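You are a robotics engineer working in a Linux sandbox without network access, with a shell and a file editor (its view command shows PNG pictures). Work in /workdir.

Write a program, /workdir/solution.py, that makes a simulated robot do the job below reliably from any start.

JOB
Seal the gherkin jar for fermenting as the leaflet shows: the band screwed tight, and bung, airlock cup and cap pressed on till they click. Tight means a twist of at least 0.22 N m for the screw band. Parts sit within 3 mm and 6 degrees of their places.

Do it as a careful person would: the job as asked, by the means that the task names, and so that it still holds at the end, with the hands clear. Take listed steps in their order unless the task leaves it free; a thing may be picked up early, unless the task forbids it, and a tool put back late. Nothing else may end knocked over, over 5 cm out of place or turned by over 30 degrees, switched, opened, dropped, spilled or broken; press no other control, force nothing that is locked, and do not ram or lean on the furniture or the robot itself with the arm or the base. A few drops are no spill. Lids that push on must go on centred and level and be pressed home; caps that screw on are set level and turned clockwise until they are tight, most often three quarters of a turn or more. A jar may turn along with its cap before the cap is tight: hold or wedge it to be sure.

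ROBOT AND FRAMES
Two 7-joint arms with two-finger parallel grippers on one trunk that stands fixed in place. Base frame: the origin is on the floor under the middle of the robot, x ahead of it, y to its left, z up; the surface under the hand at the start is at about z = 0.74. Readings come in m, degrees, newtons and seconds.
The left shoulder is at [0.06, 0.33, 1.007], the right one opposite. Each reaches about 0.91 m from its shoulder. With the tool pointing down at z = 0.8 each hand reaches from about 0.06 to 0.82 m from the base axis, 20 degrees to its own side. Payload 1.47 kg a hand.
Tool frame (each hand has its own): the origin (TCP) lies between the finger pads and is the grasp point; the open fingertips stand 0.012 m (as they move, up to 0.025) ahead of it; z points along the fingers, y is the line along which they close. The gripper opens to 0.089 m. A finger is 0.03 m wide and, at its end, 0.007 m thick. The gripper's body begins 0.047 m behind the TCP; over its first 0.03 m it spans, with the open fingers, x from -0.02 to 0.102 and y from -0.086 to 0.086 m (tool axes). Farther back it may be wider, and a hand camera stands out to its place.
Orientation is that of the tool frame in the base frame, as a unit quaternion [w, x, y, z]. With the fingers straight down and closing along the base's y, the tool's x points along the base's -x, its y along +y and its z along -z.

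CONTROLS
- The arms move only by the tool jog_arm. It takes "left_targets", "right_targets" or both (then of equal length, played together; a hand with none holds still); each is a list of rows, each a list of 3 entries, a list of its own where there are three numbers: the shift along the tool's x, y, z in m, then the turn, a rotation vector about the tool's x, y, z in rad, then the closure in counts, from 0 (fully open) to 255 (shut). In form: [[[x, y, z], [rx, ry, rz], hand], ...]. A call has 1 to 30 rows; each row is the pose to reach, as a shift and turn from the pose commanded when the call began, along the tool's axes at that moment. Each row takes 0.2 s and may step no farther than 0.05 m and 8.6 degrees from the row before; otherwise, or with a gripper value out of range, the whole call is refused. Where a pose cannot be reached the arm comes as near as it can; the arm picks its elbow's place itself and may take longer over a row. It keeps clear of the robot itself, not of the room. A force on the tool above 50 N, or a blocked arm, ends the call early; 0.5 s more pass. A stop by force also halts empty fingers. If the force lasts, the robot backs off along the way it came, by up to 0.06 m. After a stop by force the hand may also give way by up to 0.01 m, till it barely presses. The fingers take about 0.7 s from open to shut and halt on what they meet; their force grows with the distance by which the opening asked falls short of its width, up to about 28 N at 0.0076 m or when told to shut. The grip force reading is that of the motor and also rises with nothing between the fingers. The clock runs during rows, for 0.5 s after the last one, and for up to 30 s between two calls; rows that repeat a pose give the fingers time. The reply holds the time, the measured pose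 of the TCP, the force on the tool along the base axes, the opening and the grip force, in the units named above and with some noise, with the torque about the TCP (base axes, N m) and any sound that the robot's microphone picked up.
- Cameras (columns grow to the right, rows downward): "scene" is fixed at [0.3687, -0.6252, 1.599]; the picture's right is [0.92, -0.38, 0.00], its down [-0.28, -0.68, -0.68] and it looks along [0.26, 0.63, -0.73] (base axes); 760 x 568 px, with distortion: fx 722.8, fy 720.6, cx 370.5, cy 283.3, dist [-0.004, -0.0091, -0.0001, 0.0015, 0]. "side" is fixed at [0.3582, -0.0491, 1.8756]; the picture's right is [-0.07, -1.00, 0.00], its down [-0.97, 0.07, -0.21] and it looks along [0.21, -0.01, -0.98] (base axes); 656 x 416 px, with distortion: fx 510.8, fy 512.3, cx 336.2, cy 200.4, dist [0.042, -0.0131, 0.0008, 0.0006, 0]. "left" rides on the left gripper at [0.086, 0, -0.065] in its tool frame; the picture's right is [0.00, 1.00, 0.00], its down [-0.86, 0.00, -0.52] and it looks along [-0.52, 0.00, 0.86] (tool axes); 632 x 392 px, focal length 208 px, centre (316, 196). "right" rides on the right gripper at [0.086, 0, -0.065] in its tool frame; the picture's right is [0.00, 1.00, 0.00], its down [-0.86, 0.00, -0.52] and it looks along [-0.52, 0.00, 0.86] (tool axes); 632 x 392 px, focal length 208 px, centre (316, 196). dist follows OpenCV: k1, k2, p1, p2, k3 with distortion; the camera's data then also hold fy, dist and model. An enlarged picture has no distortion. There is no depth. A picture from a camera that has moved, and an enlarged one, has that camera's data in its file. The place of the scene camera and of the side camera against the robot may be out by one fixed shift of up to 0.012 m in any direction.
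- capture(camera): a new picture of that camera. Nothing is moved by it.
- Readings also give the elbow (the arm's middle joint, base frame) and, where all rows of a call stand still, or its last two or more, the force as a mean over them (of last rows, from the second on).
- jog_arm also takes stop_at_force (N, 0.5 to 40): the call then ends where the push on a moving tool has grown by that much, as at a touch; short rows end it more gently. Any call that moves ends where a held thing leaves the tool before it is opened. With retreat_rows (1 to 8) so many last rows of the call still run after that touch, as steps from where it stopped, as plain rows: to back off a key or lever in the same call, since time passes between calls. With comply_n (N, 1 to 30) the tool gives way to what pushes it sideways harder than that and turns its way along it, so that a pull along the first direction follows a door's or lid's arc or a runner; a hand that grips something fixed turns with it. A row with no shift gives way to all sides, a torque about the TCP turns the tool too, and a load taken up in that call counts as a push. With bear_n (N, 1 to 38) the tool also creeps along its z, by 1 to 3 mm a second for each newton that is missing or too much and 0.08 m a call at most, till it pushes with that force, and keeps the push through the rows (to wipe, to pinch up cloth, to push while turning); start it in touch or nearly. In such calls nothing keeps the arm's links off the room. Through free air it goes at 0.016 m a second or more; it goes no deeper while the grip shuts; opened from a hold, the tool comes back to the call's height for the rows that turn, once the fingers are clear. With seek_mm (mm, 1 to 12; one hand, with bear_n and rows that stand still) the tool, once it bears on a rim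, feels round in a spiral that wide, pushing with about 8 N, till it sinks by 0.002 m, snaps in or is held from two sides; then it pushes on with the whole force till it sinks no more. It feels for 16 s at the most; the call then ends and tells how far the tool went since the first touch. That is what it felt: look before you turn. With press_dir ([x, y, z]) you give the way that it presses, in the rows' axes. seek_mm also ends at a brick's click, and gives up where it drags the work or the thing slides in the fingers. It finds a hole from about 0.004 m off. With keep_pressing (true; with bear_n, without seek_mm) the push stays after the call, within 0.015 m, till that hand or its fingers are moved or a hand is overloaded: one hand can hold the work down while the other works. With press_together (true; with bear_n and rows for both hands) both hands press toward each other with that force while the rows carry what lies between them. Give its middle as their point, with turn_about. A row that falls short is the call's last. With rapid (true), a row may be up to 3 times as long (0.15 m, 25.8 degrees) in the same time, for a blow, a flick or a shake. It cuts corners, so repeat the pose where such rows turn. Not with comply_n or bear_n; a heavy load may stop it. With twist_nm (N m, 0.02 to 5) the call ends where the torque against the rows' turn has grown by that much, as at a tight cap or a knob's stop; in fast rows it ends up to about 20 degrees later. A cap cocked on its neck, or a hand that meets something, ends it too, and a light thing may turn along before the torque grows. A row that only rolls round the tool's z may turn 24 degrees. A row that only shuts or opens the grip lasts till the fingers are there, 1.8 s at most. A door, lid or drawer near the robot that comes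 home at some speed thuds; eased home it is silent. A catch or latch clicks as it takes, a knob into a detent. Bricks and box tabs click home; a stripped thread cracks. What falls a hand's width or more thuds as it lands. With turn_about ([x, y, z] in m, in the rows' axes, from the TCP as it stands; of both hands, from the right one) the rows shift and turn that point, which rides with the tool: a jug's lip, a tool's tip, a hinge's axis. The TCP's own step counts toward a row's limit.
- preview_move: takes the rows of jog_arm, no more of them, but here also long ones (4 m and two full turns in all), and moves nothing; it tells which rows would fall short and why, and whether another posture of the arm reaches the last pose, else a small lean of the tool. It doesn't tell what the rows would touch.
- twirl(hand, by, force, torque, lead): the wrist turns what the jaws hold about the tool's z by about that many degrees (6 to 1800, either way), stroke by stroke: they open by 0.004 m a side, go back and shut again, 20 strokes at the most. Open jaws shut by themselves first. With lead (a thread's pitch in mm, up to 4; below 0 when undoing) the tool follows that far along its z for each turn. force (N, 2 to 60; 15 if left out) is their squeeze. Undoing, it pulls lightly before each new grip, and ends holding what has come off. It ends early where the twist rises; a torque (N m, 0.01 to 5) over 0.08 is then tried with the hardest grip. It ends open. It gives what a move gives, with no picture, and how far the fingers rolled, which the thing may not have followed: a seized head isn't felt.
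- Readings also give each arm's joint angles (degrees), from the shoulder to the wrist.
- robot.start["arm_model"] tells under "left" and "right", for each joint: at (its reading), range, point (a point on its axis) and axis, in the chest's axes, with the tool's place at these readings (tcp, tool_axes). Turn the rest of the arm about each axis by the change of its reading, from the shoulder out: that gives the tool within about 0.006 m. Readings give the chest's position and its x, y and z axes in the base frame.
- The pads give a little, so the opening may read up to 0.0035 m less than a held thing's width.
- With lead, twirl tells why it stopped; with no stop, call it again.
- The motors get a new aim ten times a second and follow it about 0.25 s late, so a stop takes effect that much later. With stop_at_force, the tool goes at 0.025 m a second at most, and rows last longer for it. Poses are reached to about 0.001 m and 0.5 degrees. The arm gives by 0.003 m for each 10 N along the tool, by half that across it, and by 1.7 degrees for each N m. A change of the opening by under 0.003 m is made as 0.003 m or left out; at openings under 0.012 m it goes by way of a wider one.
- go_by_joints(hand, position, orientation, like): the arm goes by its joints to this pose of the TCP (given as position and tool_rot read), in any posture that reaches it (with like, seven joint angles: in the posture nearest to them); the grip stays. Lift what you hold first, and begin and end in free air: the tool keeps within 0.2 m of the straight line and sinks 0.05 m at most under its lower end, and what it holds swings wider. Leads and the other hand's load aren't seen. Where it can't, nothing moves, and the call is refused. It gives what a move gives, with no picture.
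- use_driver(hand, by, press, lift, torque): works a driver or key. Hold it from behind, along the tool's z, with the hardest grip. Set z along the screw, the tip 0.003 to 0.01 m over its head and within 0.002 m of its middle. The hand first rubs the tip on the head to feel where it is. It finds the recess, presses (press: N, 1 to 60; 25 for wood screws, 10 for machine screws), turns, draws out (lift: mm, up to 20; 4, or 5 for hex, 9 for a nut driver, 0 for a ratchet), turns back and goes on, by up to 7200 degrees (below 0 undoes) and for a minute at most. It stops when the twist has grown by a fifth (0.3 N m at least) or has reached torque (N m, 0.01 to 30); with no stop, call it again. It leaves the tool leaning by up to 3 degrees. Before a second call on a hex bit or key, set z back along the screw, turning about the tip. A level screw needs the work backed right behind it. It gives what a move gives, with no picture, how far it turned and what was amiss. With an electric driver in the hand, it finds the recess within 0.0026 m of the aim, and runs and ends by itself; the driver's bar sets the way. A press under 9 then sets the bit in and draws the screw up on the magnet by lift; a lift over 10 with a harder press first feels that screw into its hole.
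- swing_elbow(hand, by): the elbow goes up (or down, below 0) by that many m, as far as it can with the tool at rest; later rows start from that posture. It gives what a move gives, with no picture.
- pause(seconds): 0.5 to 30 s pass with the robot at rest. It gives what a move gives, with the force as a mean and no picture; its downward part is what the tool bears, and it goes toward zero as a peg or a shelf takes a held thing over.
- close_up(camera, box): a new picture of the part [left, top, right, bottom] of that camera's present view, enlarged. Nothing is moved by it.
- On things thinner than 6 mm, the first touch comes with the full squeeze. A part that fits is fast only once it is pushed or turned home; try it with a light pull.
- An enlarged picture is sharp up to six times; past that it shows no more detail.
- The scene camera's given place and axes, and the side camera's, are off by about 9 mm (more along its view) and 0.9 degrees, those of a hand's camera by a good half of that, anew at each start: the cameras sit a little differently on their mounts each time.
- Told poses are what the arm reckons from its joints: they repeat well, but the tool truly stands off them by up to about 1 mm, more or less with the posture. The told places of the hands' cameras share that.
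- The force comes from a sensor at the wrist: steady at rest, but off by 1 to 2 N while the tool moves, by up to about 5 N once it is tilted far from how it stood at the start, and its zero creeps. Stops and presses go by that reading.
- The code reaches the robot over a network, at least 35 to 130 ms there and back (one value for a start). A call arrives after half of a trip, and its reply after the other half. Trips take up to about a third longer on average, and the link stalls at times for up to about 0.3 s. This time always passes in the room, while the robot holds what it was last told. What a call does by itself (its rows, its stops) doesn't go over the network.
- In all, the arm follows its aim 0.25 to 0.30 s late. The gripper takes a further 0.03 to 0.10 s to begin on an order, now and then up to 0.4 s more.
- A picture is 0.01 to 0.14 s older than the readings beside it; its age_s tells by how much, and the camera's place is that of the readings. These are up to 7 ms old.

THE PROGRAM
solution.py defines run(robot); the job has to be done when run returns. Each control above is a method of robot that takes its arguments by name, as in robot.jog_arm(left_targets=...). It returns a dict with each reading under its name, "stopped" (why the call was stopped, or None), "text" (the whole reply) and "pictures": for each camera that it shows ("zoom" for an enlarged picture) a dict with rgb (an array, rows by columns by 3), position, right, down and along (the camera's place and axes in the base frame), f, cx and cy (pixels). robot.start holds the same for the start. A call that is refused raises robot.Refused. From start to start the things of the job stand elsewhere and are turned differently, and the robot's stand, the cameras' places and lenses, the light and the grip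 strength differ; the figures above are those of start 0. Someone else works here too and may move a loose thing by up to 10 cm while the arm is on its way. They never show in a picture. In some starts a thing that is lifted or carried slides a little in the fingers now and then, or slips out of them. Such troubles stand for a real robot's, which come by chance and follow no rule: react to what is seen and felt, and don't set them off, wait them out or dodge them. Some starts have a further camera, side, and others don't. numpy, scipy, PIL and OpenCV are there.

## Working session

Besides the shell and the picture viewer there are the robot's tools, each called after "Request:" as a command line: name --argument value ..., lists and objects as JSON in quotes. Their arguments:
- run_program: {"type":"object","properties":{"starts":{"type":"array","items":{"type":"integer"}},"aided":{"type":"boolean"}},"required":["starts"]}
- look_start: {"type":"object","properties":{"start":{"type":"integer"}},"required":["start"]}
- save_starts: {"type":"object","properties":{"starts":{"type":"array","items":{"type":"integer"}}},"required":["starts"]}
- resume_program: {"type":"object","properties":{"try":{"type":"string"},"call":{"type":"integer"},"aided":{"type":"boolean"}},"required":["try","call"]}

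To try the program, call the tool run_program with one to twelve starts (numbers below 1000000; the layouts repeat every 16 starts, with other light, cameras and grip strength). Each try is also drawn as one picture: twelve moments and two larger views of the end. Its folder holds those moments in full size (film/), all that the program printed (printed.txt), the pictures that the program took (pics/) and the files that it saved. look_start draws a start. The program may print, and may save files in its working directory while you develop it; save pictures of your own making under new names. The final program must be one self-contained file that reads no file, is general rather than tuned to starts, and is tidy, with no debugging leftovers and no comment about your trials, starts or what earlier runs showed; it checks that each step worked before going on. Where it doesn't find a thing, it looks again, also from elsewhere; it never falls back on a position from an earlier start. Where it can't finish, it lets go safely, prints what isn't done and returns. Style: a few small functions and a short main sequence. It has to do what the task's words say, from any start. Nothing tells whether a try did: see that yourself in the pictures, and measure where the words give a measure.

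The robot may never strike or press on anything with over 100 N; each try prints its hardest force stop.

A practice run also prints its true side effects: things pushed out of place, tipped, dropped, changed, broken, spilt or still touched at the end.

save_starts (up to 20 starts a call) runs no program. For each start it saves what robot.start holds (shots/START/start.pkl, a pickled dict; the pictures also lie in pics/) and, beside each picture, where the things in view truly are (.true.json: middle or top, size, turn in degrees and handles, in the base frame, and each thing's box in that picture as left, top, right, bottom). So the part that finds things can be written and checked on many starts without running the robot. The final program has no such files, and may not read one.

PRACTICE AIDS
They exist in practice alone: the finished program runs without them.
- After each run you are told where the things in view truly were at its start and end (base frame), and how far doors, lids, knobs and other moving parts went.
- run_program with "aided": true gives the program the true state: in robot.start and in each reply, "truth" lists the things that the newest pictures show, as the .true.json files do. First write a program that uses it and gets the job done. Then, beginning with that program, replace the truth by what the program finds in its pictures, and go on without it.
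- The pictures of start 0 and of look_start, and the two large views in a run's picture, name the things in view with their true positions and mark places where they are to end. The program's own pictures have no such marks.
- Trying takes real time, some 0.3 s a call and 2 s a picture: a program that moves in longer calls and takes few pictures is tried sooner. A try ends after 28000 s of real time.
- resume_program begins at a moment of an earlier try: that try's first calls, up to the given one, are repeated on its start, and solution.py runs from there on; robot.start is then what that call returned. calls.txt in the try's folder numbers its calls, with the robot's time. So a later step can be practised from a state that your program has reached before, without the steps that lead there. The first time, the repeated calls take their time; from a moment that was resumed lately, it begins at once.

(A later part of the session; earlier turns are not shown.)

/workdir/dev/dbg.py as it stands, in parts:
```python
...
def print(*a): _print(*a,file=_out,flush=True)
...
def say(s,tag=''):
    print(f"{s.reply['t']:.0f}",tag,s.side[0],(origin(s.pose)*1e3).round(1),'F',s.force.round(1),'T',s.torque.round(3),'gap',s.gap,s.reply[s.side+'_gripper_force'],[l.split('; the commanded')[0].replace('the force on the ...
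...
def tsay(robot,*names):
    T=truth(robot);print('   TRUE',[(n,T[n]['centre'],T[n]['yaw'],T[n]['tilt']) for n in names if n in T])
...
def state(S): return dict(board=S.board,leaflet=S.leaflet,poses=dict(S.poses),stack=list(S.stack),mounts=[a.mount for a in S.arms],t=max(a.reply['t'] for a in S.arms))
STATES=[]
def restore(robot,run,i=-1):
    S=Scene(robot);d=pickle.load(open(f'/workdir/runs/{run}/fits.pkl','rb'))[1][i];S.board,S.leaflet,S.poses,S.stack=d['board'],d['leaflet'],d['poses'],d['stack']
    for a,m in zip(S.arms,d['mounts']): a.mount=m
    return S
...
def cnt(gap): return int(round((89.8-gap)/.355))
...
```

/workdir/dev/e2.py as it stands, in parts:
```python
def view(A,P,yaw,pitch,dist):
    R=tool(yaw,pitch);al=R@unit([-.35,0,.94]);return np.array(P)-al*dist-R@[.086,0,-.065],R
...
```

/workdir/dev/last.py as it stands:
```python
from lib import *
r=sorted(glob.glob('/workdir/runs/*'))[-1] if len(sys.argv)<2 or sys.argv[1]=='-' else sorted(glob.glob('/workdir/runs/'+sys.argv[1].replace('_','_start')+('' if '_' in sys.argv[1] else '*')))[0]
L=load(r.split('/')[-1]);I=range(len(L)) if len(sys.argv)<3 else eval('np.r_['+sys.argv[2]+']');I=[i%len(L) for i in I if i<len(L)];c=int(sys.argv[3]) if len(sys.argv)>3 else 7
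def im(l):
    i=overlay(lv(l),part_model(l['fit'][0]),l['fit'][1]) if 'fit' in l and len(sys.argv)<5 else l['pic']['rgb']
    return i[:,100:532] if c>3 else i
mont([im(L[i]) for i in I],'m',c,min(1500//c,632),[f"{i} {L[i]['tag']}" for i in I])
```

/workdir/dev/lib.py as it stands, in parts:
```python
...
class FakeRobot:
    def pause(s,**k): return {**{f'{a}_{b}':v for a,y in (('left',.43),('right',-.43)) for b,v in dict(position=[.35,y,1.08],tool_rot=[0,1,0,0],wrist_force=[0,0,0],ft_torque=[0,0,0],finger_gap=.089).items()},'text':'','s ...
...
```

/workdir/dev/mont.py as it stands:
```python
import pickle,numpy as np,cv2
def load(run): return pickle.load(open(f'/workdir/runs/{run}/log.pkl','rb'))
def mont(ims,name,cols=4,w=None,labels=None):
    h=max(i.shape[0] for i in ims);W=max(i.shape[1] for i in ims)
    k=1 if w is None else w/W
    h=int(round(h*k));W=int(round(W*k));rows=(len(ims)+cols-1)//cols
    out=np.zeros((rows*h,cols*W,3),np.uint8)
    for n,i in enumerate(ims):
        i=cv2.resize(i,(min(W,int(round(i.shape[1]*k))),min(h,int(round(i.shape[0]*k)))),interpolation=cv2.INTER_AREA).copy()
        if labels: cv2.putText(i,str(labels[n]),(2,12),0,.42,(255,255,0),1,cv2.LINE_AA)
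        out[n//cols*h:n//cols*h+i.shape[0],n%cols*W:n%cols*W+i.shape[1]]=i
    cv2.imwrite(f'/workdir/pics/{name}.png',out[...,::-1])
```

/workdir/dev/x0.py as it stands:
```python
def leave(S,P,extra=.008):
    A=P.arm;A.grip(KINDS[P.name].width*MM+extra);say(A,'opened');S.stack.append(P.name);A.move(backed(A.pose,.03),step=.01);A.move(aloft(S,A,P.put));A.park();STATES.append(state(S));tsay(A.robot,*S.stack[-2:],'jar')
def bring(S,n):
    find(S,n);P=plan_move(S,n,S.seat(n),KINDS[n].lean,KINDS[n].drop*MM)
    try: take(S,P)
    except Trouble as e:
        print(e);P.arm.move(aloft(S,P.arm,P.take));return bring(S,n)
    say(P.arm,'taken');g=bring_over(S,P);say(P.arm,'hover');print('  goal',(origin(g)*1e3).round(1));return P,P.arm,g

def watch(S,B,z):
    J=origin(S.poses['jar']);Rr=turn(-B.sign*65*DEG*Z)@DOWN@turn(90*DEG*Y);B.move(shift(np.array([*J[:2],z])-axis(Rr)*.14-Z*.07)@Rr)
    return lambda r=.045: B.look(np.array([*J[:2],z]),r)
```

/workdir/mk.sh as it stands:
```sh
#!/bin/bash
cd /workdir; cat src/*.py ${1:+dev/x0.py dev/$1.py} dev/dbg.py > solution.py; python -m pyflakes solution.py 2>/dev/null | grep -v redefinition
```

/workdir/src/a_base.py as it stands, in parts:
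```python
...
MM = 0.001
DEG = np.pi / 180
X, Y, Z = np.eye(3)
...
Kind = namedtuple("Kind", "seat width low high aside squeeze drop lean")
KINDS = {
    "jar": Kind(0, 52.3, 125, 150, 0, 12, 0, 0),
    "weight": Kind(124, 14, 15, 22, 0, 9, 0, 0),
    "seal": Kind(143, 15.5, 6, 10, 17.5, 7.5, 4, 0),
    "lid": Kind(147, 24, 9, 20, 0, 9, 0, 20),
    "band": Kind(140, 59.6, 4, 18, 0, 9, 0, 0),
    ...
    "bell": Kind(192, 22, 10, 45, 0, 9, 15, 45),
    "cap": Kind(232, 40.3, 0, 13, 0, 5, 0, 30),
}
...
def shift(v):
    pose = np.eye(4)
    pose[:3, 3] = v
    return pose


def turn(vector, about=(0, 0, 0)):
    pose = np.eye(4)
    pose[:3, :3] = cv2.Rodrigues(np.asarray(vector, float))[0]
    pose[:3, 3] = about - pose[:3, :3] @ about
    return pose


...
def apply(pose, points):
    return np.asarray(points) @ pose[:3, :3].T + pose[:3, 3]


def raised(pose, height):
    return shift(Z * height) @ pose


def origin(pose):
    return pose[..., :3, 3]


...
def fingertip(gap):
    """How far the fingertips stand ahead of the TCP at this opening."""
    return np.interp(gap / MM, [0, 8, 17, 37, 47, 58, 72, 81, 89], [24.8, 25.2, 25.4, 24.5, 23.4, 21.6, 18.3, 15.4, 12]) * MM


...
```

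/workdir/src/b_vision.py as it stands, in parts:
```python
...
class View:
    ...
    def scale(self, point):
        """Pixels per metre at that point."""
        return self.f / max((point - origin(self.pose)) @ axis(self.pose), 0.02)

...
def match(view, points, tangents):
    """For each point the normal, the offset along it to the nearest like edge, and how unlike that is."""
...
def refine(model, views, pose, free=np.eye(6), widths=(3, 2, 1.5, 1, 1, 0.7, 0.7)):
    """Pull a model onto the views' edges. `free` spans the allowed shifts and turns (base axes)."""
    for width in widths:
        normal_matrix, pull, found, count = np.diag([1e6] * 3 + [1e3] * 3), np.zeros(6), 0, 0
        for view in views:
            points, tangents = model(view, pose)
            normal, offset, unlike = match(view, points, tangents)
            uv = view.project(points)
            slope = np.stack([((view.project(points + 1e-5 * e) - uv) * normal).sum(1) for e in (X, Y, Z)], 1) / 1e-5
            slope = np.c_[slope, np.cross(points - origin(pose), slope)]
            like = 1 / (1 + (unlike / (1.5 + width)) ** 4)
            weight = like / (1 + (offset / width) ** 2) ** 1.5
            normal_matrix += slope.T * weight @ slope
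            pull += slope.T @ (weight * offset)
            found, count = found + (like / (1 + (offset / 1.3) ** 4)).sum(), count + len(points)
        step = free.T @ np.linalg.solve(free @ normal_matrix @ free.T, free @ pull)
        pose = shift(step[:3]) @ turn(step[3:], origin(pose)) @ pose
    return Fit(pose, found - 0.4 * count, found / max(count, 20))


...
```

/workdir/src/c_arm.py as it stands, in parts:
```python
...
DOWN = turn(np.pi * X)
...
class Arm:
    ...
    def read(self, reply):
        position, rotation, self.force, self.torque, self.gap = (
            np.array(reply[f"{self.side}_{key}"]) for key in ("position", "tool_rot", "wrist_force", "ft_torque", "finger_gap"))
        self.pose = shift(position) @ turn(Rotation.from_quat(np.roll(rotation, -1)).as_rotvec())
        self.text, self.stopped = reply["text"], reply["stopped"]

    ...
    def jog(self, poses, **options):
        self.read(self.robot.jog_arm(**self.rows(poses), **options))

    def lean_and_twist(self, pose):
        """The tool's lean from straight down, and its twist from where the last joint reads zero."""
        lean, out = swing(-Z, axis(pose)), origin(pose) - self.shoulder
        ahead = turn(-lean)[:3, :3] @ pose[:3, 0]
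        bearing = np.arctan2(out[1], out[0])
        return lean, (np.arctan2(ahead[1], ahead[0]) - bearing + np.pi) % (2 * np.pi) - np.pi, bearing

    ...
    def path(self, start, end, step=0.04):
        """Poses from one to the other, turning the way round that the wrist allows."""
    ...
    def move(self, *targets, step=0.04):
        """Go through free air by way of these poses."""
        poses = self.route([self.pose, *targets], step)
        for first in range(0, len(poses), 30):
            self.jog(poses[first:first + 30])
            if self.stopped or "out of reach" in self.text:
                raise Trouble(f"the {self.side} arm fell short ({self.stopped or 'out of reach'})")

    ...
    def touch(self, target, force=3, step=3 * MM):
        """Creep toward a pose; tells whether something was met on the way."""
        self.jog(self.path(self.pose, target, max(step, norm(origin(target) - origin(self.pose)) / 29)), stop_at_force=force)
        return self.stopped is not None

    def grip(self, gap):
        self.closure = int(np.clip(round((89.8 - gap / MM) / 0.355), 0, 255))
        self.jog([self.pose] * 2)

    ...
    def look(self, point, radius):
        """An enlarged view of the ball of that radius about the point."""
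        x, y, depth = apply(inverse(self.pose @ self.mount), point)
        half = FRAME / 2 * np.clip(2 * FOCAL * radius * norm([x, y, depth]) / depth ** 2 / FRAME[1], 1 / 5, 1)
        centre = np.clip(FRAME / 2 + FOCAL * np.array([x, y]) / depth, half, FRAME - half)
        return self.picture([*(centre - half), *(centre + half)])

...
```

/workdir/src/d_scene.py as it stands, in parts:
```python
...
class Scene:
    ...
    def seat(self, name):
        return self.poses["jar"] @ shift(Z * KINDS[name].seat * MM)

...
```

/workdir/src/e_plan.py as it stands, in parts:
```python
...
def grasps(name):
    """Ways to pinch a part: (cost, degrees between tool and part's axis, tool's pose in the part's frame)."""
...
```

View /workdir/pics/m.png

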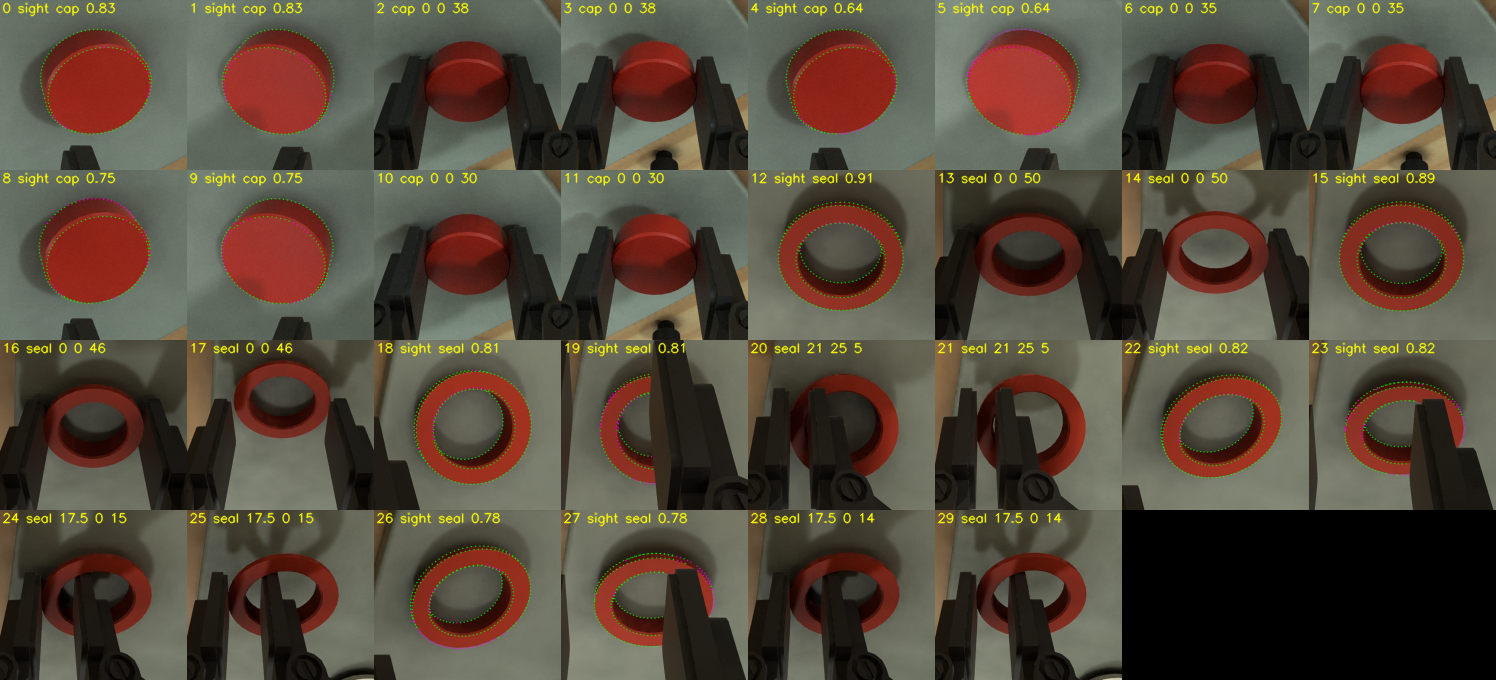

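```bash
cd /workdir && python - <<'E'
import re
s=open('src/a_base.py').read()
s=s.replace('"seal": Kind(143, 15.5, 6, 10, 17.5, 7.5, 4, 0)','"seal": Kind(143, 9.5, 6, 10, 21.2, 6, 4, 40)')
s=s.replace('"cap": Kind(232, 40.3, 0, 13, 0, 5, 0, 30)','"cap": Kind(232, 40.3, 0, 13, 0, 9, 0, 30)')
open('src/a_base.py','w').write(s)
E
cat dev/lib.py; cat > /tmp/t.py <<'E'
import sys;sys.path.insert(0,'/workdir/dev')
from lib import *
for n in KINDS:
    G=sorted(grasps(n),key=lambda g:g[0]+g[1])
    print(n,len(G))
    for c,p,h in G[:6]:
        tip=fingertip(KINDS[n].width*MM);cs=apply(h,[[-.0155,0,tip],[.0155,0,tip]])*1e3
        print('  ',round(c,1),p,cs.round(1).tolist())
E
python /tmp/t.py
```

```text
import sys,glob,pickle,time;sys.path.insert(0,'/workdir/dev')
from mont import *
for f in sorted(glob.glob('/workdir/src/*.py')): exec(compile(open(f).read(),f,'exec'))
np.set_printoptions(precision=4,suppress=True,linewidth=170)
def overlay(view,model,pose):
    im=np.clip(view.rgb,0,255).astype(np.uint8);P,T=model(view,pose)
    if len(P):
      n,o,u=match(view,P,T)
      for q,oo,uu in zip(view.project(P),o,u): cv2.circle(im,tuple(int(v) for v in np.rint(q*16)),14,(0,255,0) if abs(oo)<1.3 and uu<2.2 else (255,0,255),-1,cv2.LINE_AA,4)
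    return im
def camT(p):
    T=np.eye(4);u,_,v=np.linalg.svd(np.stack([p['right'],p['down'],p['along']],1));T[:3,:3]=u@v;T[:3,3]=p['position'];return T
def oldview(l,mount):
    H=np.eye(4);H[:3,:3]=camT(l['pic'])[:3,:3]@CAMERA_MOUNT[:3,:3].T;H[:3,3]=l['p'];return View(l['pic'],H,mount,l['gap'])
NAMES={'gherkin jar':'jar','pickle weight':'weight','rubber jar seal':'seal','holed jar lid':'lid','screw band':'band','rubber bung':'bung','airlock cup':'cup','airlock bell':'bell','airlock cap':'cap'}
def lv(l): return View(l['pic'],l['hand'],l['mount'],l['gap'])
import json
def true_layout(s):
    T={}
    for c in ('scene','side','left','right'): T.update({NAMES.get(t['name'],t['name'].split()[-1]):t for t in json.load(open(f'/workdir/shots/{s%16}/pics/000_{c}.true.json'))['things']})
    return T
class FakeRobot:
    def pause(s,**k): return {**{f'{a}_{b}':v for a,y in (('left',.43),('right',-.43)) for b,v in dict(position=[.35,y,1.08],tool_rot=[0,1,0,0],wrist_force=[0,0,0],ft_torque=[0,0,0],finger_gap=.089).items()},'text':'','stopped':None}
    def preview_move(s,**k): return {'text':'every row is in reach'}
jar 324
   2.0 0 [[-15.5, 0.0, 130.0], [15.5, 0.0, 130.0]]
   2.4 0 [[-15.5, 0.0, 126.0], [15.5, 0.0, 126.0]]
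   3.2 0 [[-15.5, 0.0, 133.0], [15.5, 0.0, 133.0]]
   11.9 0 [[-15.5, 0.0, 136.0], [15.5, 0.0, 136.0]]
   3.4 10 [[-15.0, 0.0, 130.0], [15.5, 0.0, 135.4]]
   4.1 10 [[-15.0, 0.0, 126.0], [15.5, 0.0, 131.4]]
weight 88
   28.0 0 [[-15.5, 0.0, 12.5], [15.5, 0.0, 12.5]]
   29.3 0 [[-15.5, 0.0, 14.0], [15.5, 0.0, 14.0]]
   33.6 0 [[-15.5, 0.0, 15.5], [15.5, 0.0, 15.5]]
   38.0 0 [[-15.5, 0.0, 17.0], [15.5, 0.0, 17.0]]
   32.9 10 [[-15.0, 0.0, 12.5], [15.5, 0.0, 17.9]]
   34.3 10 [[-10.5, 0.0, 12.5], [20.0, 0.0, 17.9]]
seal 32
   45.3 30 [[-4.0, 21.2, 0.5], [22.8, 21.2, 16.0]]
   45.9 30 [[-4.0, 21.2, 2.0], [22.8, 21.2, 17.5]]
   45.3 40 [[-1.3, 21.2, -2.0], [22.4, 21.2, 17.9]]
   46.7 40 [[-1.3, 21.2, 0.5], [22.4, 21.2, 20.4]]
   47.5 40 [[-1.3, 21.2, 2.0], [22.4, 21.2, 21.9]]
   49.7 40 [[-1.3, 21.2, 3.5], [22.4, 21.2, 23.4]]
lid 86
   25.0 0 [[-15.5, 0.0, 10.5], [15.5, 0.0, 10.5]]
   29.3 0 [[-15.5, 0.0, 12.0], [15.5, 0.0, 12.0]]
   33.6 0 [[-15.5, 0.0, 13.5], [15.5, 0.0, 13.5]]
   38.0 0 [[-15.5, 0.0, 15.0], [15.5, 0.0, 15.0]]
   32.9 10 [[-15.0, 0.0, 10.5], [15.5, 0.0, 15.9]]
   34.3 10 [[-10.5, 0.0, 10.5], [20.0, 0.0, 15.9]]
band 528
   7.7 0 [[-15.5, 0.0, 1.0], [15.5, 0.0, 1.0]]
   8.0 0 [[-15.5, 0.0, -2.0], [15.5, 0.0, -2.0]]
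   11.9 0 [[-15.5, 0.0, 4.0], [15.5, 0.0, 4.0]]
   17.7 0 [[-15.5, 0.0, 6.0], [15.5, 0.0, 6.0]]
   9.5 10 [[-15.0, 0.0, -2.0], [15.5, 0.0, 3.4]]
   10.9 10 [[-10.5, 0.0, -2.0], [20.0, 0.0, 3.4]]
bung 390
   19.2 0 [[-15.5, 0.0, 8.0], [15.5, 0.0, 8.0]]
   19.4 0 [[-15.5, 0.0, 6.0], [15.5, 0.0, 6.0]]
   19.7 0 [[-15.5, 0.0, 3.0], [15.5, 0.0, 3.0]]
   25.0 0 [[-15.5, 0.0, 10.5], [15.5, 0.0, 10.5]]
   25.7 0 [[-22.0, 0.0, 8.0], [9.0, 0.0, 8.0]]
   25.9 0 [[-22.0, 0.0, 6.0], [9.0, 0.0, 6.0]]
cup 789
   2.0 0 [[-15.5, 0.0, 60.0], [15.5, 0.0, 60.0]]
   2.4 0 [[-15.5, 0.0, 56.0], [15.5, 0.0, 56.0]]
   2.7 0 [[-16.2, 0.0, 60.0], [14.8, 0.0, 60.0]]
   3.0 0 [[-15.5, 0.0, 50.0], [15.5, 0.0, 50.0]]
   3.1 0 [[-16.2, 0.0, 56.0], [14.8, 0.0, 56.0]]
   3.2 0 [[-15.5, 0.0, 63.0], [15.5, 0.0, 63.0]]
bell 720
   2.0 0 [[-15.5, 0.0, 25.0], [15.5, 0.0, 25.0]]
   2.4 0 [[-15.5, 0.0, 21.0], [15.5, 0.0, 21.0]]
   3.0 0 [[-15.5, 0.0, 15.0], [15.5, 0.0, 15.0]]
   3.2 0 [[-15.5, 0.0, 28.0], [15.5, 0.0, 28.0]]
   4.0 0 [[-15.5, 0.0, 5.0], [15.5, 0.0, 5.0]]
   9.0 0 [[-22.5, 0.0, 25.0], [8.5, 0.0, 25.0]]
cap 528
   10.7 0 [[-15.5, 0.0, -4.0], [15.5, 0.0, -4.0]]
   11.0 0 [[-15.5, 0.0, -7.0], [15.5, 0.0, -7.0]]
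   11.9 0 [[-15.5, 0.0, -1.0], [15.5, 0.0, -1.0]]
   17.7 0 [[-15.5, 0.0, 1.0], [15.5, 0.0, 1.0]]
   11.8 10 [[-15.0, 0.0, -4.0], [15.5, 0.0, 1.4]]
   12.6 10 [[-15.0, 0.0, -7.0], [15.5, 0.0, -1.6]]
```

```bash
cd /workdir && sed -i 's/"seal": Kind(143, 9.5, 6, 10, 21.2, 6, 4, 40)/"seal": Kind(143, 9.5, 6, 10, 21.2, 6, 4.5, 40)/' src/a_base.py && cat > dev/x3.py <<'E'
def press(A,force,n=2,**k):
    A.jog([A.pose]*n,bear_n=force,press_dir=(-Z@A.pose[:3,:3]).tolist(),**k)
def hz(A,g): print('   above goal',((origin(A.pose)-origin(g))*1e3).round(1))
def run(robot):
    S=restore(robot,'016_start13',1);R,L=S.arms
    P,A,g=bring(S,'seal');A.touch(g,2,MM);say(A,'down');hz(A,g);tsay(robot,'seal','jar');TAG[0]='down';A.look(origin(S.seat('seal')),.045);leave(S,P,.008)
    P,A,g=bring(S,'lid');A.touch(raised(g,-.002),3,MM);say(A,'down');hz(A,g);tsay(robot,'seal','lid');press(A,12,seek_mm=3);say(A,'seek');hz(A,g);tsay(robot,'seal','lid');leave(S,P)
    P,A,g=bring(S,'band');A.touch(raised(g,-.002),3,MM);say(A,'down');hz(A,g);tsay(robot,'band','jar');STATES.append(state(S))
E
./mk.sh x3
```

```text
(no output)
```

Request:
resume_program --try "runs/016_start13" --call 126 --aided true

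```text
start 13: the program ran to its end; ended at 343 s after 127 calls; force stops 0; side effects: pickle band is still touched; picture: runs/019_start13/film.png
truly, at the start (base frame, m): gherkin jar middle [0.625, 0.053, 0.829], turned 93.0 degrees; pickle weight middle [0.441, 0.197, 0.751], turned -146.0 degrees; rubber jar seal middle [0.524, 0.051, 0.759], turned -147.0 degrees; holed jar lid middle [0.619, -0.061, 0.764], turned -149.0 degrees; airlock bell middle [0.686, -0.207, 0.777], turned -30.0 degrees; screw band middle [0.675, 0.305, 0.763], turned -68.0 degrees; rubber bung middle [0.448, -0.129, 0.75], turned 64.0 degrees; airlock cup middle [0.734, 0.016, 0.771], turned 153.0 degrees; airlock cap middle [0.546, -0.199, 0.761], turned -54.0 degrees
truly, at the end (base frame, m): gherkin jar middle [0.626, 0.053, 0.829], turned 93.0 degrees; pickle weight middle [0.625, 0.053, 0.889], turned -157.0 degrees; rubber jar seal middle [0.626, 0.052, 0.903], turned -148.0 degrees; holed jar lid middle [0.626, 0.052, 0.912], turned -131.0 degrees; airlock bell middle [0.686, -0.207, 0.777], turned -30.0 degrees; screw band middle [0.627, 0.052, 0.916], turned -98.0 degrees; rubber bung middle [0.448, -0.129, 0.75], turned 64.0 degrees; airlock cup middle [0.734, 0.019, 0.771], turned 96.0 degrees; airlock cap middle [0.546, -0.199, 0.761], turned -54.0 degrees; pickling board middle [0.61, 0.05, 0.755], turned -90.0 degrees; fermenting jar leaflet middle [0.863, -0.249, 0.873], turned -89.0 degrees
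```

```bash
cd /workdir && cat runs/019*/out.txt; python dev/last.py - 0:40 8
```

```text
  #0 find seal [524.8  48.8 760.7] d [-0.2 -0.3 -0.1] tilt 0.5 da 0.3 sh 0.77 0.3s
PLAN seal [0.625 0.052 0.897] left pitch 40 hold [-16.7  21.2  28.8] lean/twist [(39, 9), (40, 4)] 0.6s
  #2 sight seal [524.8  50.2 759.3] d [ 0.1  1.4 -1.4] tilt 0.4 da 0.9 sh 0.67 0.2s
212 grip l [526.5  72.3 787.8] F [0.1 0.2 0.2] T [0.01 0.05 0.05] gap 0.0081 22.4 []
  #4 check_hold seal [-14.   21.8  25.4] d [-0.5  0.6  0.4] tilt 140.2 da 0.3 sh 0.92 0.2s
216 taken l [ 525.5   71.7 1004.3] F [0.1 0.4 0.1] T [-0.01  0.03  0.02] gap 0.0081 22.6 []
  #5 sight jar [625.8  51.6 830.7] d [ 0.4 -0.8  1.3] tilt 0.0 da 0.0 sh 0.57 0.2s
  #7 check_hold seal [-13.9  21.8  25.2] d [ 0.1 -0.  -0.2] tilt 140.3 da 0.1 sh 0.90 0.2s
226 hover l [628.5  74.4 944.2] F [0.2 0.2 0.2] T [-0.01  0.04  0.04] gap 0.0081 22.2 []
  goal [628.2  73.7 932.1]
229 down l [628.7  74.4 936.9] F [0.5 0.3 0.6] T [-0.03  0.03  0.06] gap 0.0081 22.2 ['stopped in row 10 (left hand): touch']
   above goal [0.5 0.7 4.8]
   TRUE [('seal', [0.626, 0.053, 0.908], -147.0, 0), ('jar', [0.625, 0.053, 0.829], 93.0, 0)]
231 opened l [628.6  74.4 936.9] F [0.1 0.2 0.2] T [-0.01  0.02  0.05] gap 0.018 0.1 []
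   TRUE [('weight', [0.625, 0.053, 0.889], -157.0, 0), ('seal', [0.626, 0.053, 0.908], -147.0, 0), ('jar', [0.625, 0.053, 0.829], 93.0, 0)]
  #9 find lid [620.  -60.6 764.2] d [-1.1 -1.2  4.7] tilt 0.1 da 0.8 sh 0.81 0.2s
PLAN lid [0.626 0.052 0.903] left pitch 0 hold [ 0.  -0.  35.6] lean/twist [(0, -15), (0, -4)] 0.2s
  #11 sight lid [618.9 -62.7 765.3] d [-1.1 -2.1  1.1] tilt 1.2 da 1.2 sh 0.61 0.2s
265 grip l [618.6 -62.2 791.4] F [0.  0.1 0.3] T [0.   0.01 0.02] gap 0.0237 27.8 []
  #13 check_hold lid [-1.3 -0.  27.2] d [-1.3  0.   1.6] tilt 179.1 da 0.9 sh 0.73 0.2s
269 taken l [ 620.1  -61.5 1007.3] F [0.2 0.2 0.2] T [-0.01  0.04  0.01] gap 0.0237 27.9 []
  #14 sight seal [626.9  52.5 909.4] d [1.  0.9 5.7] tilt 0.0 da 0.0 sh 0.68 0.2s
  #16 check_hold lid [-1.4 -0.  27.3] d [-0.1  0.   0.1] tilt 179.0 da 0.1 sh 0.77 0.1s
280 hover l [627.   51.8 956.1] F [0.2 0.2 0. ] T [-0.02  0.04  0.01] gap 0.0237 27.0 []
  goal [627.6  52.1 945.7]
283 down l [628.1  51.8 947.9] F [-0.2  0.3  0.5] T [-0.01  0.03  0.01] gap 0.0237 27.7 ['stopped in row 13 (left hand): touch']
   above goal [ 0.5 -0.3  2.2]
   TRUE [('seal', [0.626, 0.053, 0.908], -147.0, 4), ('lid', [0.628, 0.052, 0.921], -129.0, 0)]
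289 seek l [626.4  51.7 938.2] F [-0.2  0.2  0.8] T [ 0.   -0.02  0.01] gap 0.0237 26.7 ['the left tool went since the first touch: [-0.0019, 0.0002, -0.0089]', 'stopped in row 2 (left hand): it sank and bears again, or is held from two sides']
   above goal [-1.2 -0.4 -7.5]
   TRUE [('seal', [0.626, 0.052, 0.903], -148.0, 0), ('lid', [0.626, 0.052, 0.912], -131.0, 0)]
290 opened l [626.4  51.6 938.2] F [0.  0.2 0.1] T [-0.01  0.    0.01] gap 0.0324 0.1 []
   TRUE [('seal', [0.626, 0.052, 0.903], -148.0, 0), ('lid', [0.626, 0.052, 0.912], -131.0, 0), ('jar', [0.626, 0.053, 0.829], 93.0, 0)]
  #17 find band [676.3 304.1 767.1] d [-0.6  0.5  4.1] tilt 1.1 da 1.3 sh 0.86 0.2s
PLAN band [0.627 0.052 0.901] left pitch 0 hold [ 0.  -0.  22.2] lean/twist [(1, 2), (0, -4)] 0.2s
  #19 sight band [675.7 304.5 764.2] d [-0.7  0.4 -2.9] tilt 0.7 da 1.7 sh 0.64 0.2s
321 grip l [675.7 303.8 777.8] F [0.  0.4 0.6] T [-0.04  0.01  0.  ] gap 0.0597 23.3 []
  #21 check_hold band [-0.9  0.  14.4] d [-0.9  0.   1.1] tilt 179.5 da 0.5 sh 0.86 0.2s
325 taken l [ 676.5  305.3 1021. ] F [0.3 1.3 0.2] T [-0.18  0.07  0.01] gap 0.0597 23.1 []
  #22 sight lid [626.8  51.6 913.2] d [-0.1 -0.9 -5.2] tilt 0.0 da 0.0 sh 0.55 0.2s
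  #24 check_hold band [-0.8  0.  14.4] d [0. 0. 0.] tilt 179.5 da 0.0 sh 0.84 0.2s
337 hover l [627.3  51.8 952.5] F [ 0.2  0.6 -0.1] T [-0.07  0.05  0.  ] gap 0.0597 23.3 []
  goal [627.4  51.3 919.6]
342 down l [627.2  51.6 930.5] F [-0.1  0.8  0.2] T [-0.07  0.07  0.02] gap 0.0597 23.0 ['stopped in row 22 (left hand): touch']
   above goal [-0.2  0.3 10.9]
   TRUE [('band', [0.627, 0.052, 0.916], -98.0, 1), ('jar', [0.626, 0.053, 0.829], 93.0, 0)]
```

View /workdir/pics/m.png

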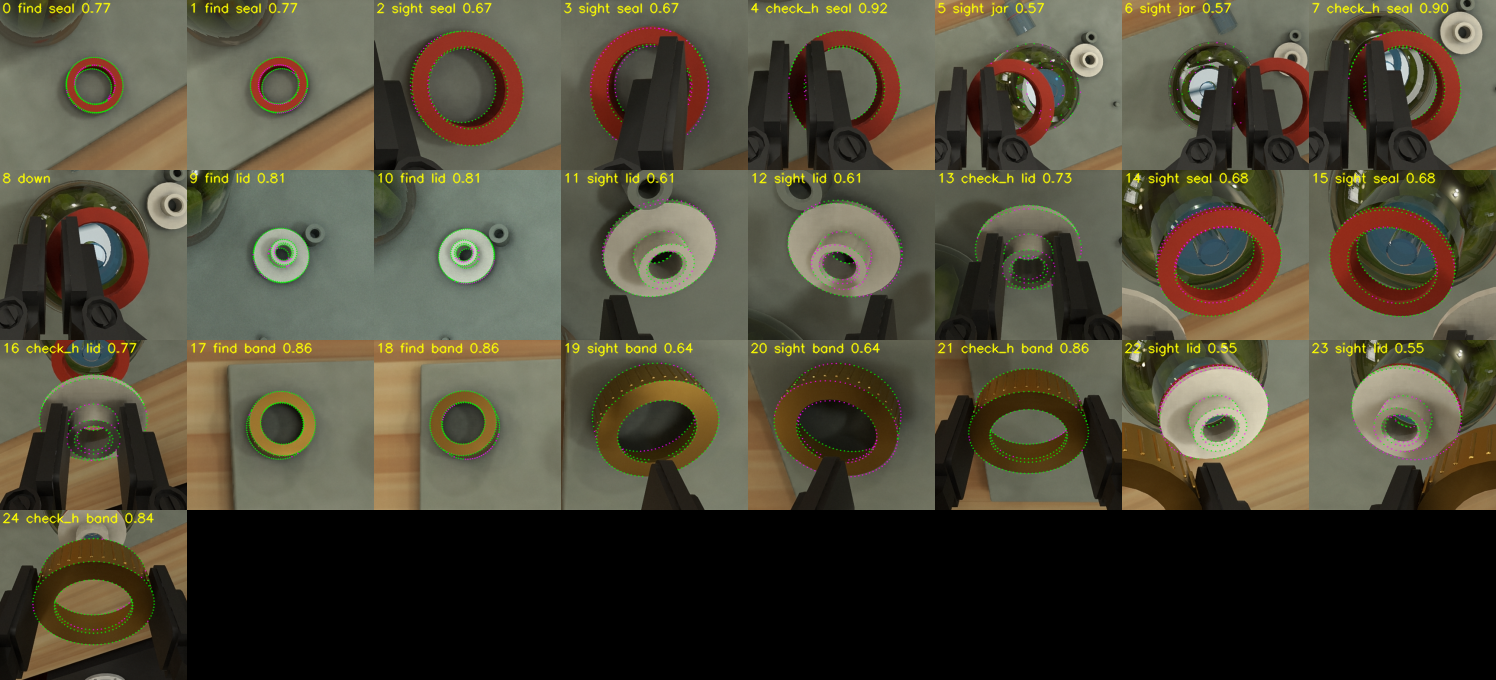

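```bash
cd /workdir && tail -3 runs/019*/calls.txt | cut -c1-200 && python - <<'E'
s=open('src/b_vision.py').read()
s=s.replace("""            normal, offset, unlike = match(view, points, tangents)
            uv =""","""            grain = max(1, 0.4 * MM * view.scale(origin(pose)))
            normal, offset, unlike = (value / grain for value in match(view, points, tangents))
            uv =""")
open('src/b_vision.py','w').write(s)
E
cat >> dev/x0.py <<'E'
def press(A,force,n=2,**k):
    A.jog([A.pose]*n,bear_n=force,press_dir=(-Z@A.pose[:3,:3]).tolist(),**k)
def hz(A,g): print('   above goal',((origin(A.pose)-origin(g))*1e3).round(1))
E
cat > dev/x3.py <<'E'
def run(robot):
    S=restore(robot,'019_start13',-1);R,A=S.arms;A.closure=cnt(50.6)
    w=watch(S,R,.905);TAG[0]='touch';w()
    press(A,10,seek_mm=3);say(A,'seek');tsay(robot,'band','jar','lid');TAG[0]='seek';w()
    for k in range(5):
        A.grip(.07);l,t,b=A.lean_and_twist(A.pose);A.move(turn((120*DEG-t)*Z,origin(A.pose))@A.pose);A.grip(.05)
        A.jog([A.pose@turn(a*8*DEG*Z) for a in range(1,31)],bear_n=10,twist_nm=.35);say(A,'turn');print(A.lean_and_twist(A.pose)[1]/DEG);tsay(robot,'band','jar','lid');TAG[0]=f'turn {k}';w()
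        if A.stopped:
            A.read(robot.pause(seconds=1));say(A,'pause');break
    STATES.append(state(S))
E
./mk.sh x3
```

```text
251 342.4 s jog_arm
252 342.5 s capture
253 342.6 s capture
```

Request:
resume_program --try "runs/019_start13" --call 251 --aided true

```text
start 13: the program ran to its end; ended at 457 s after 43 calls; force stops 0; side effects: pickle board is still touched; pickle jar is still touched; picture: runs/020_start13/film.png
truly, at the start (base frame, m): gherkin jar middle [0.625, 0.053, 0.829], turned 93.0 degrees; pickle weight middle [0.441, 0.197, 0.751], turned -146.0 degrees; rubber jar seal middle [0.524, 0.051, 0.759], turned -147.0 degrees; holed jar lid middle [0.619, -0.061, 0.764], turned -149.0 degrees; airlock bell middle [0.686, -0.207, 0.777], turned -30.0 degrees; screw band middle [0.675, 0.305, 0.763], turned -68.0 degrees; rubber bung middle [0.448, -0.129, 0.75], turned 64.0 degrees; airlock cup middle [0.734, 0.016, 0.771], turned 153.0 degrees; airlock cap middle [0.546, -0.199, 0.761], turned -54.0 degrees
truly, at the end (base frame, m): gherkin jar middle [0.489, 0.024, 0.829], turned -18.0 degrees; pickle weight middle [0.489, 0.024, 0.889], turned 93.0 degrees; rubber jar seal middle [0.489, 0.024, 0.902], turned 101.0 degrees; holed jar lid middle [0.489, 0.024, 0.911], turned 117.0 degrees; airlock bell middle [0.686, -0.207, 0.777], turned -30.0 degrees; screw band middle [0.489, 0.024, 0.903], turned -33.0 degrees; rubber bung middle [0.448, -0.129, 0.75], turned 64.0 degrees; airlock cup middle [0.734, 0.019, 0.771], turned 96.0 degrees; airlock cap middle [0.546, -0.199, 0.761], turned -54.0 degrees; pickling board middle [0.61, 0.05, 0.755], turned -90.0 degrees; fermenting jar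 leaflet middle [0.863, -0.249, 0.873], turned -89.0 degrees
```

```bash
cd /workdir && cat runs/020*/out.txt; python dev/last.py - 0:40 3
```

```text
367 seek l [626.   51.9 922.9] F [4.1 2.5 6.6] T [-0.05  0.08  0.02] gap 0.0597 23.2 ['the left tool went since the first touch: [-0.0015, 0.0007, -0.0051]']
   TRUE [('band', [0.626, 0.053, 0.909], -99.0, 0), ('jar', [0.626, 0.053, 0.829], 96.0, 0), ('lid', [0.626, 0.052, 0.912], -128.0, 2)]
374 grip l [624.   50.6 918.5] F [2.8 0.8 1.7] T [-0.02 -0.05  0.01] gap 0.0588 23.0 []
381 turn l [625.3  52.6 915.2] F [2.  5.3 8.8] T [-0.22 -0.2   0.03] gap 0.0585 23.0 []
-118.69602341650992
   TRUE [('band', [0.624, 0.052, 0.906], 23.0, 0), ('jar', [0.624, 0.052, 0.829], 97.0, 0), ('lid', [0.624, 0.051, 0.912], -127.0, 2)]
392 grip l [622.8  50.2 909. ] F [2.3 0.5 1.4] T [-0.04 -0.06  0.03] gap 0.0591 23.6 []
398 turn l [624.4  50.2 905.5] F [1.8 2.9 9.3] T [-0.08  0.09  0.04] gap 0.0591 23.7 []
-119.91339385251737
   TRUE [('band', [0.623, 0.05, 0.904], 142.0, 0), ('jar', [0.623, 0.05, 0.829], 95.0, 0), ('lid', [0.624, 0.049, 0.911], -129.0, 0)]
409 grip l [622.4  50.  899.3] F [ 3.4 -0.5  0.3] T [-0.03  0.06  0.  ] gap 0.0591 27.5 []
418 turn l [622.9  48.7 897.4] F [0.5 0.7 8.9] T [-0.03  0.03  0.23] gap 0.0585 26.3 []
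-119.36809429821659
   TRUE [('band', [0.624, 0.05, 0.903], -91.0, 0), ('jar', [0.624, 0.05, 0.829], -76.0, 0), ('lid', [0.623, 0.05, 0.911], 59.0, 0)]
437 turn l [621.4  50.4 809.3] F [0.4 0.6 0.2] T [-0.06  0.05  0.01] gap 0.0501 0.1 []
-120.28003861565604
   TRUE [('band', [0.52, 0.04, 0.903], -23.0, 0), ('jar', [0.52, 0.04, 0.829], -8.0, 0), ('lid', [0.52, 0.04, 0.911], 127.0, 0)]
456 turn l [624.4  47.9 776.8] F [ 1.4 -1.  10.2] T [-0.1   0.3   0.26] gap 0.0507 1.7 []
-120.08848283632827
   TRUE [('band', [0.489, 0.024, 0.903], -33.0, 0), ('jar', [0.489, 0.024, 0.829], -18.0, 0), ('lid', [0.489, 0.024, 0.911], 117.0, 0)]
```

View /workdir/pics/m.png

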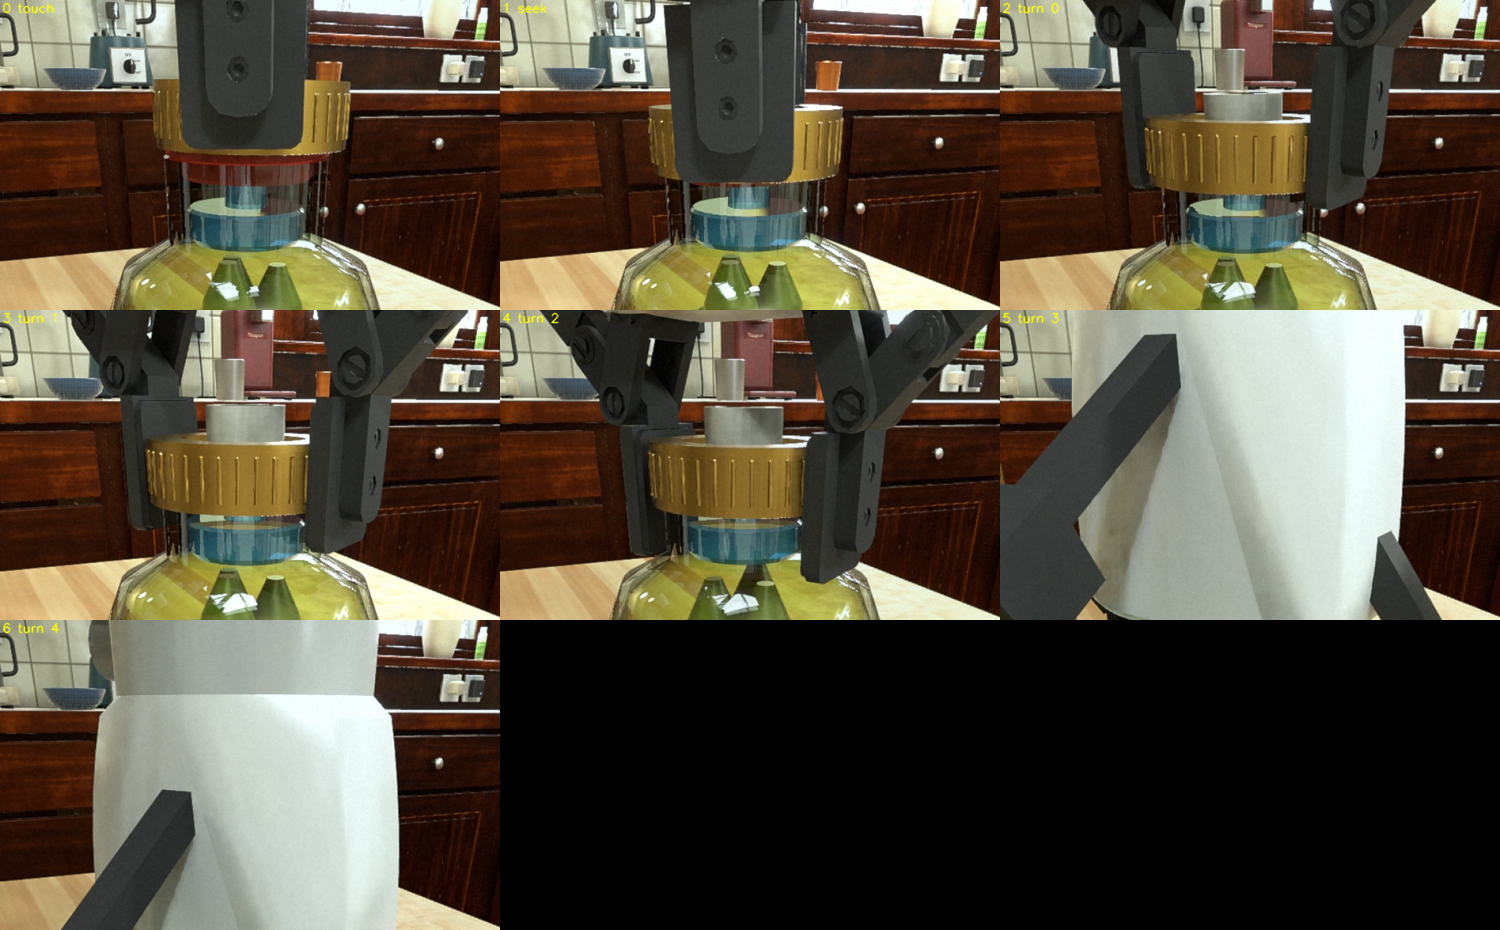

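```bash
cd /workdir && cat > dev/x3.py <<'E'
def run(robot):
    S=restore(robot,'019_start13',-1);R,A=S.arms;A.closure=cnt(50.6)
    press(A,10,seek_mm=3);say(A,'seek');print(A.text[-400:]);tsay(robot,'band','jar','lid');H=A.pose.copy()
    def regrip(tw,z):
        A.grip(.07);say(A,'open');l,t,b=A.lean_and_twist(A.pose);A.move(shift([*origin(A.pose)[:2],z])@turn((tw*DEG+b)*Z)@DOWN);A.grip(.0)
    for k in range(4):
        regrip(120,H[2,3]-.002*k)
        A.jog([A.pose@turn(a*8*DEG*Z) for a in range(1,31)],bear_n=15,twist_nm=.15);say(A,'turn');print(A.lean_and_twist(A.pose)[1]/DEG);tsay(robot,'band','jar','lid')
        if A.stopped:
            A.read(robot.pause(seconds=1));say(A,'pause');break
    for tq in (.33,.33,.45,.6):
        regrip(30,H[2,3]-.004);press(A,30,8);say(A,'pressed')
        A.jog([A.pose]*4+[A.pose@turn(a*2*DEG*Z) for a in range(1,27)],bear_n=30,twist_nm=tq);say(A,f'tight {tq}');print(A.lean_and_twist(A.pose)[1]/DEG);tsay(robot,'band','jar','lid')
    A.grip(.07);A.move(raised(A.pose,.05))
E
./mk.sh x3
```

```text
(no output)
```

Request:
resume_program --try "runs/019_start13" --call 251 --aided true

```text
start 13: the program ran to its end; ended at 439 s after 54 calls; force stops 0; side effects: none; picture: runs/021_start13/film.png
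truly, at the start (base frame, m): gherkin jar middle [0.625, 0.053, 0.829], turned 93.0 degrees; pickle weight middle [0.441, 0.197, 0.751], turned -146.0 degrees; rubber jar seal middle [0.524, 0.051, 0.759], turned -147.0 degrees; holed jar lid middle [0.619, -0.061, 0.764], turned -149.0 degrees; airlock bell middle [0.686, -0.207, 0.777], turned -30.0 degrees; screw band middle [0.675, 0.305, 0.763], turned -68.0 degrees; rubber bung middle [0.448, -0.129, 0.75], turned 64.0 degrees; airlock cup middle [0.734, 0.016, 0.771], turned 153.0 degrees; airlock cap middle [0.546, -0.199, 0.761], turned -54.0 degrees
truly, at the end (base frame, m): gherkin jar middle [0.636, 0.059, 0.829], turned 35.0 degrees; pickle weight middle [0.636, 0.059, 0.889], turned 145.0 degrees; rubber jar seal middle [0.636, 0.059, 0.902], turned 153.0 degrees; holed jar lid middle [0.636, 0.06, 0.911], turned 171.0 degrees; airlock bell middle [0.686, -0.207, 0.777], turned -30.0 degrees; screw band middle [0.636, 0.059, 0.903], turned 22.0 degrees; rubber bung middle [0.448, -0.129, 0.75], turned 64.0 degrees; airlock cup middle [0.734, 0.019, 0.771], turned 96.0 degrees; airlock cap middle [0.546, -0.199, 0.761], turned -54.0 degrees; pickling board middle [0.61, 0.05, 0.755], turned -90.0 degrees; fermenting jar leaflet middle [0.863, -0.249, 0.873], turned -89.0 degrees
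```

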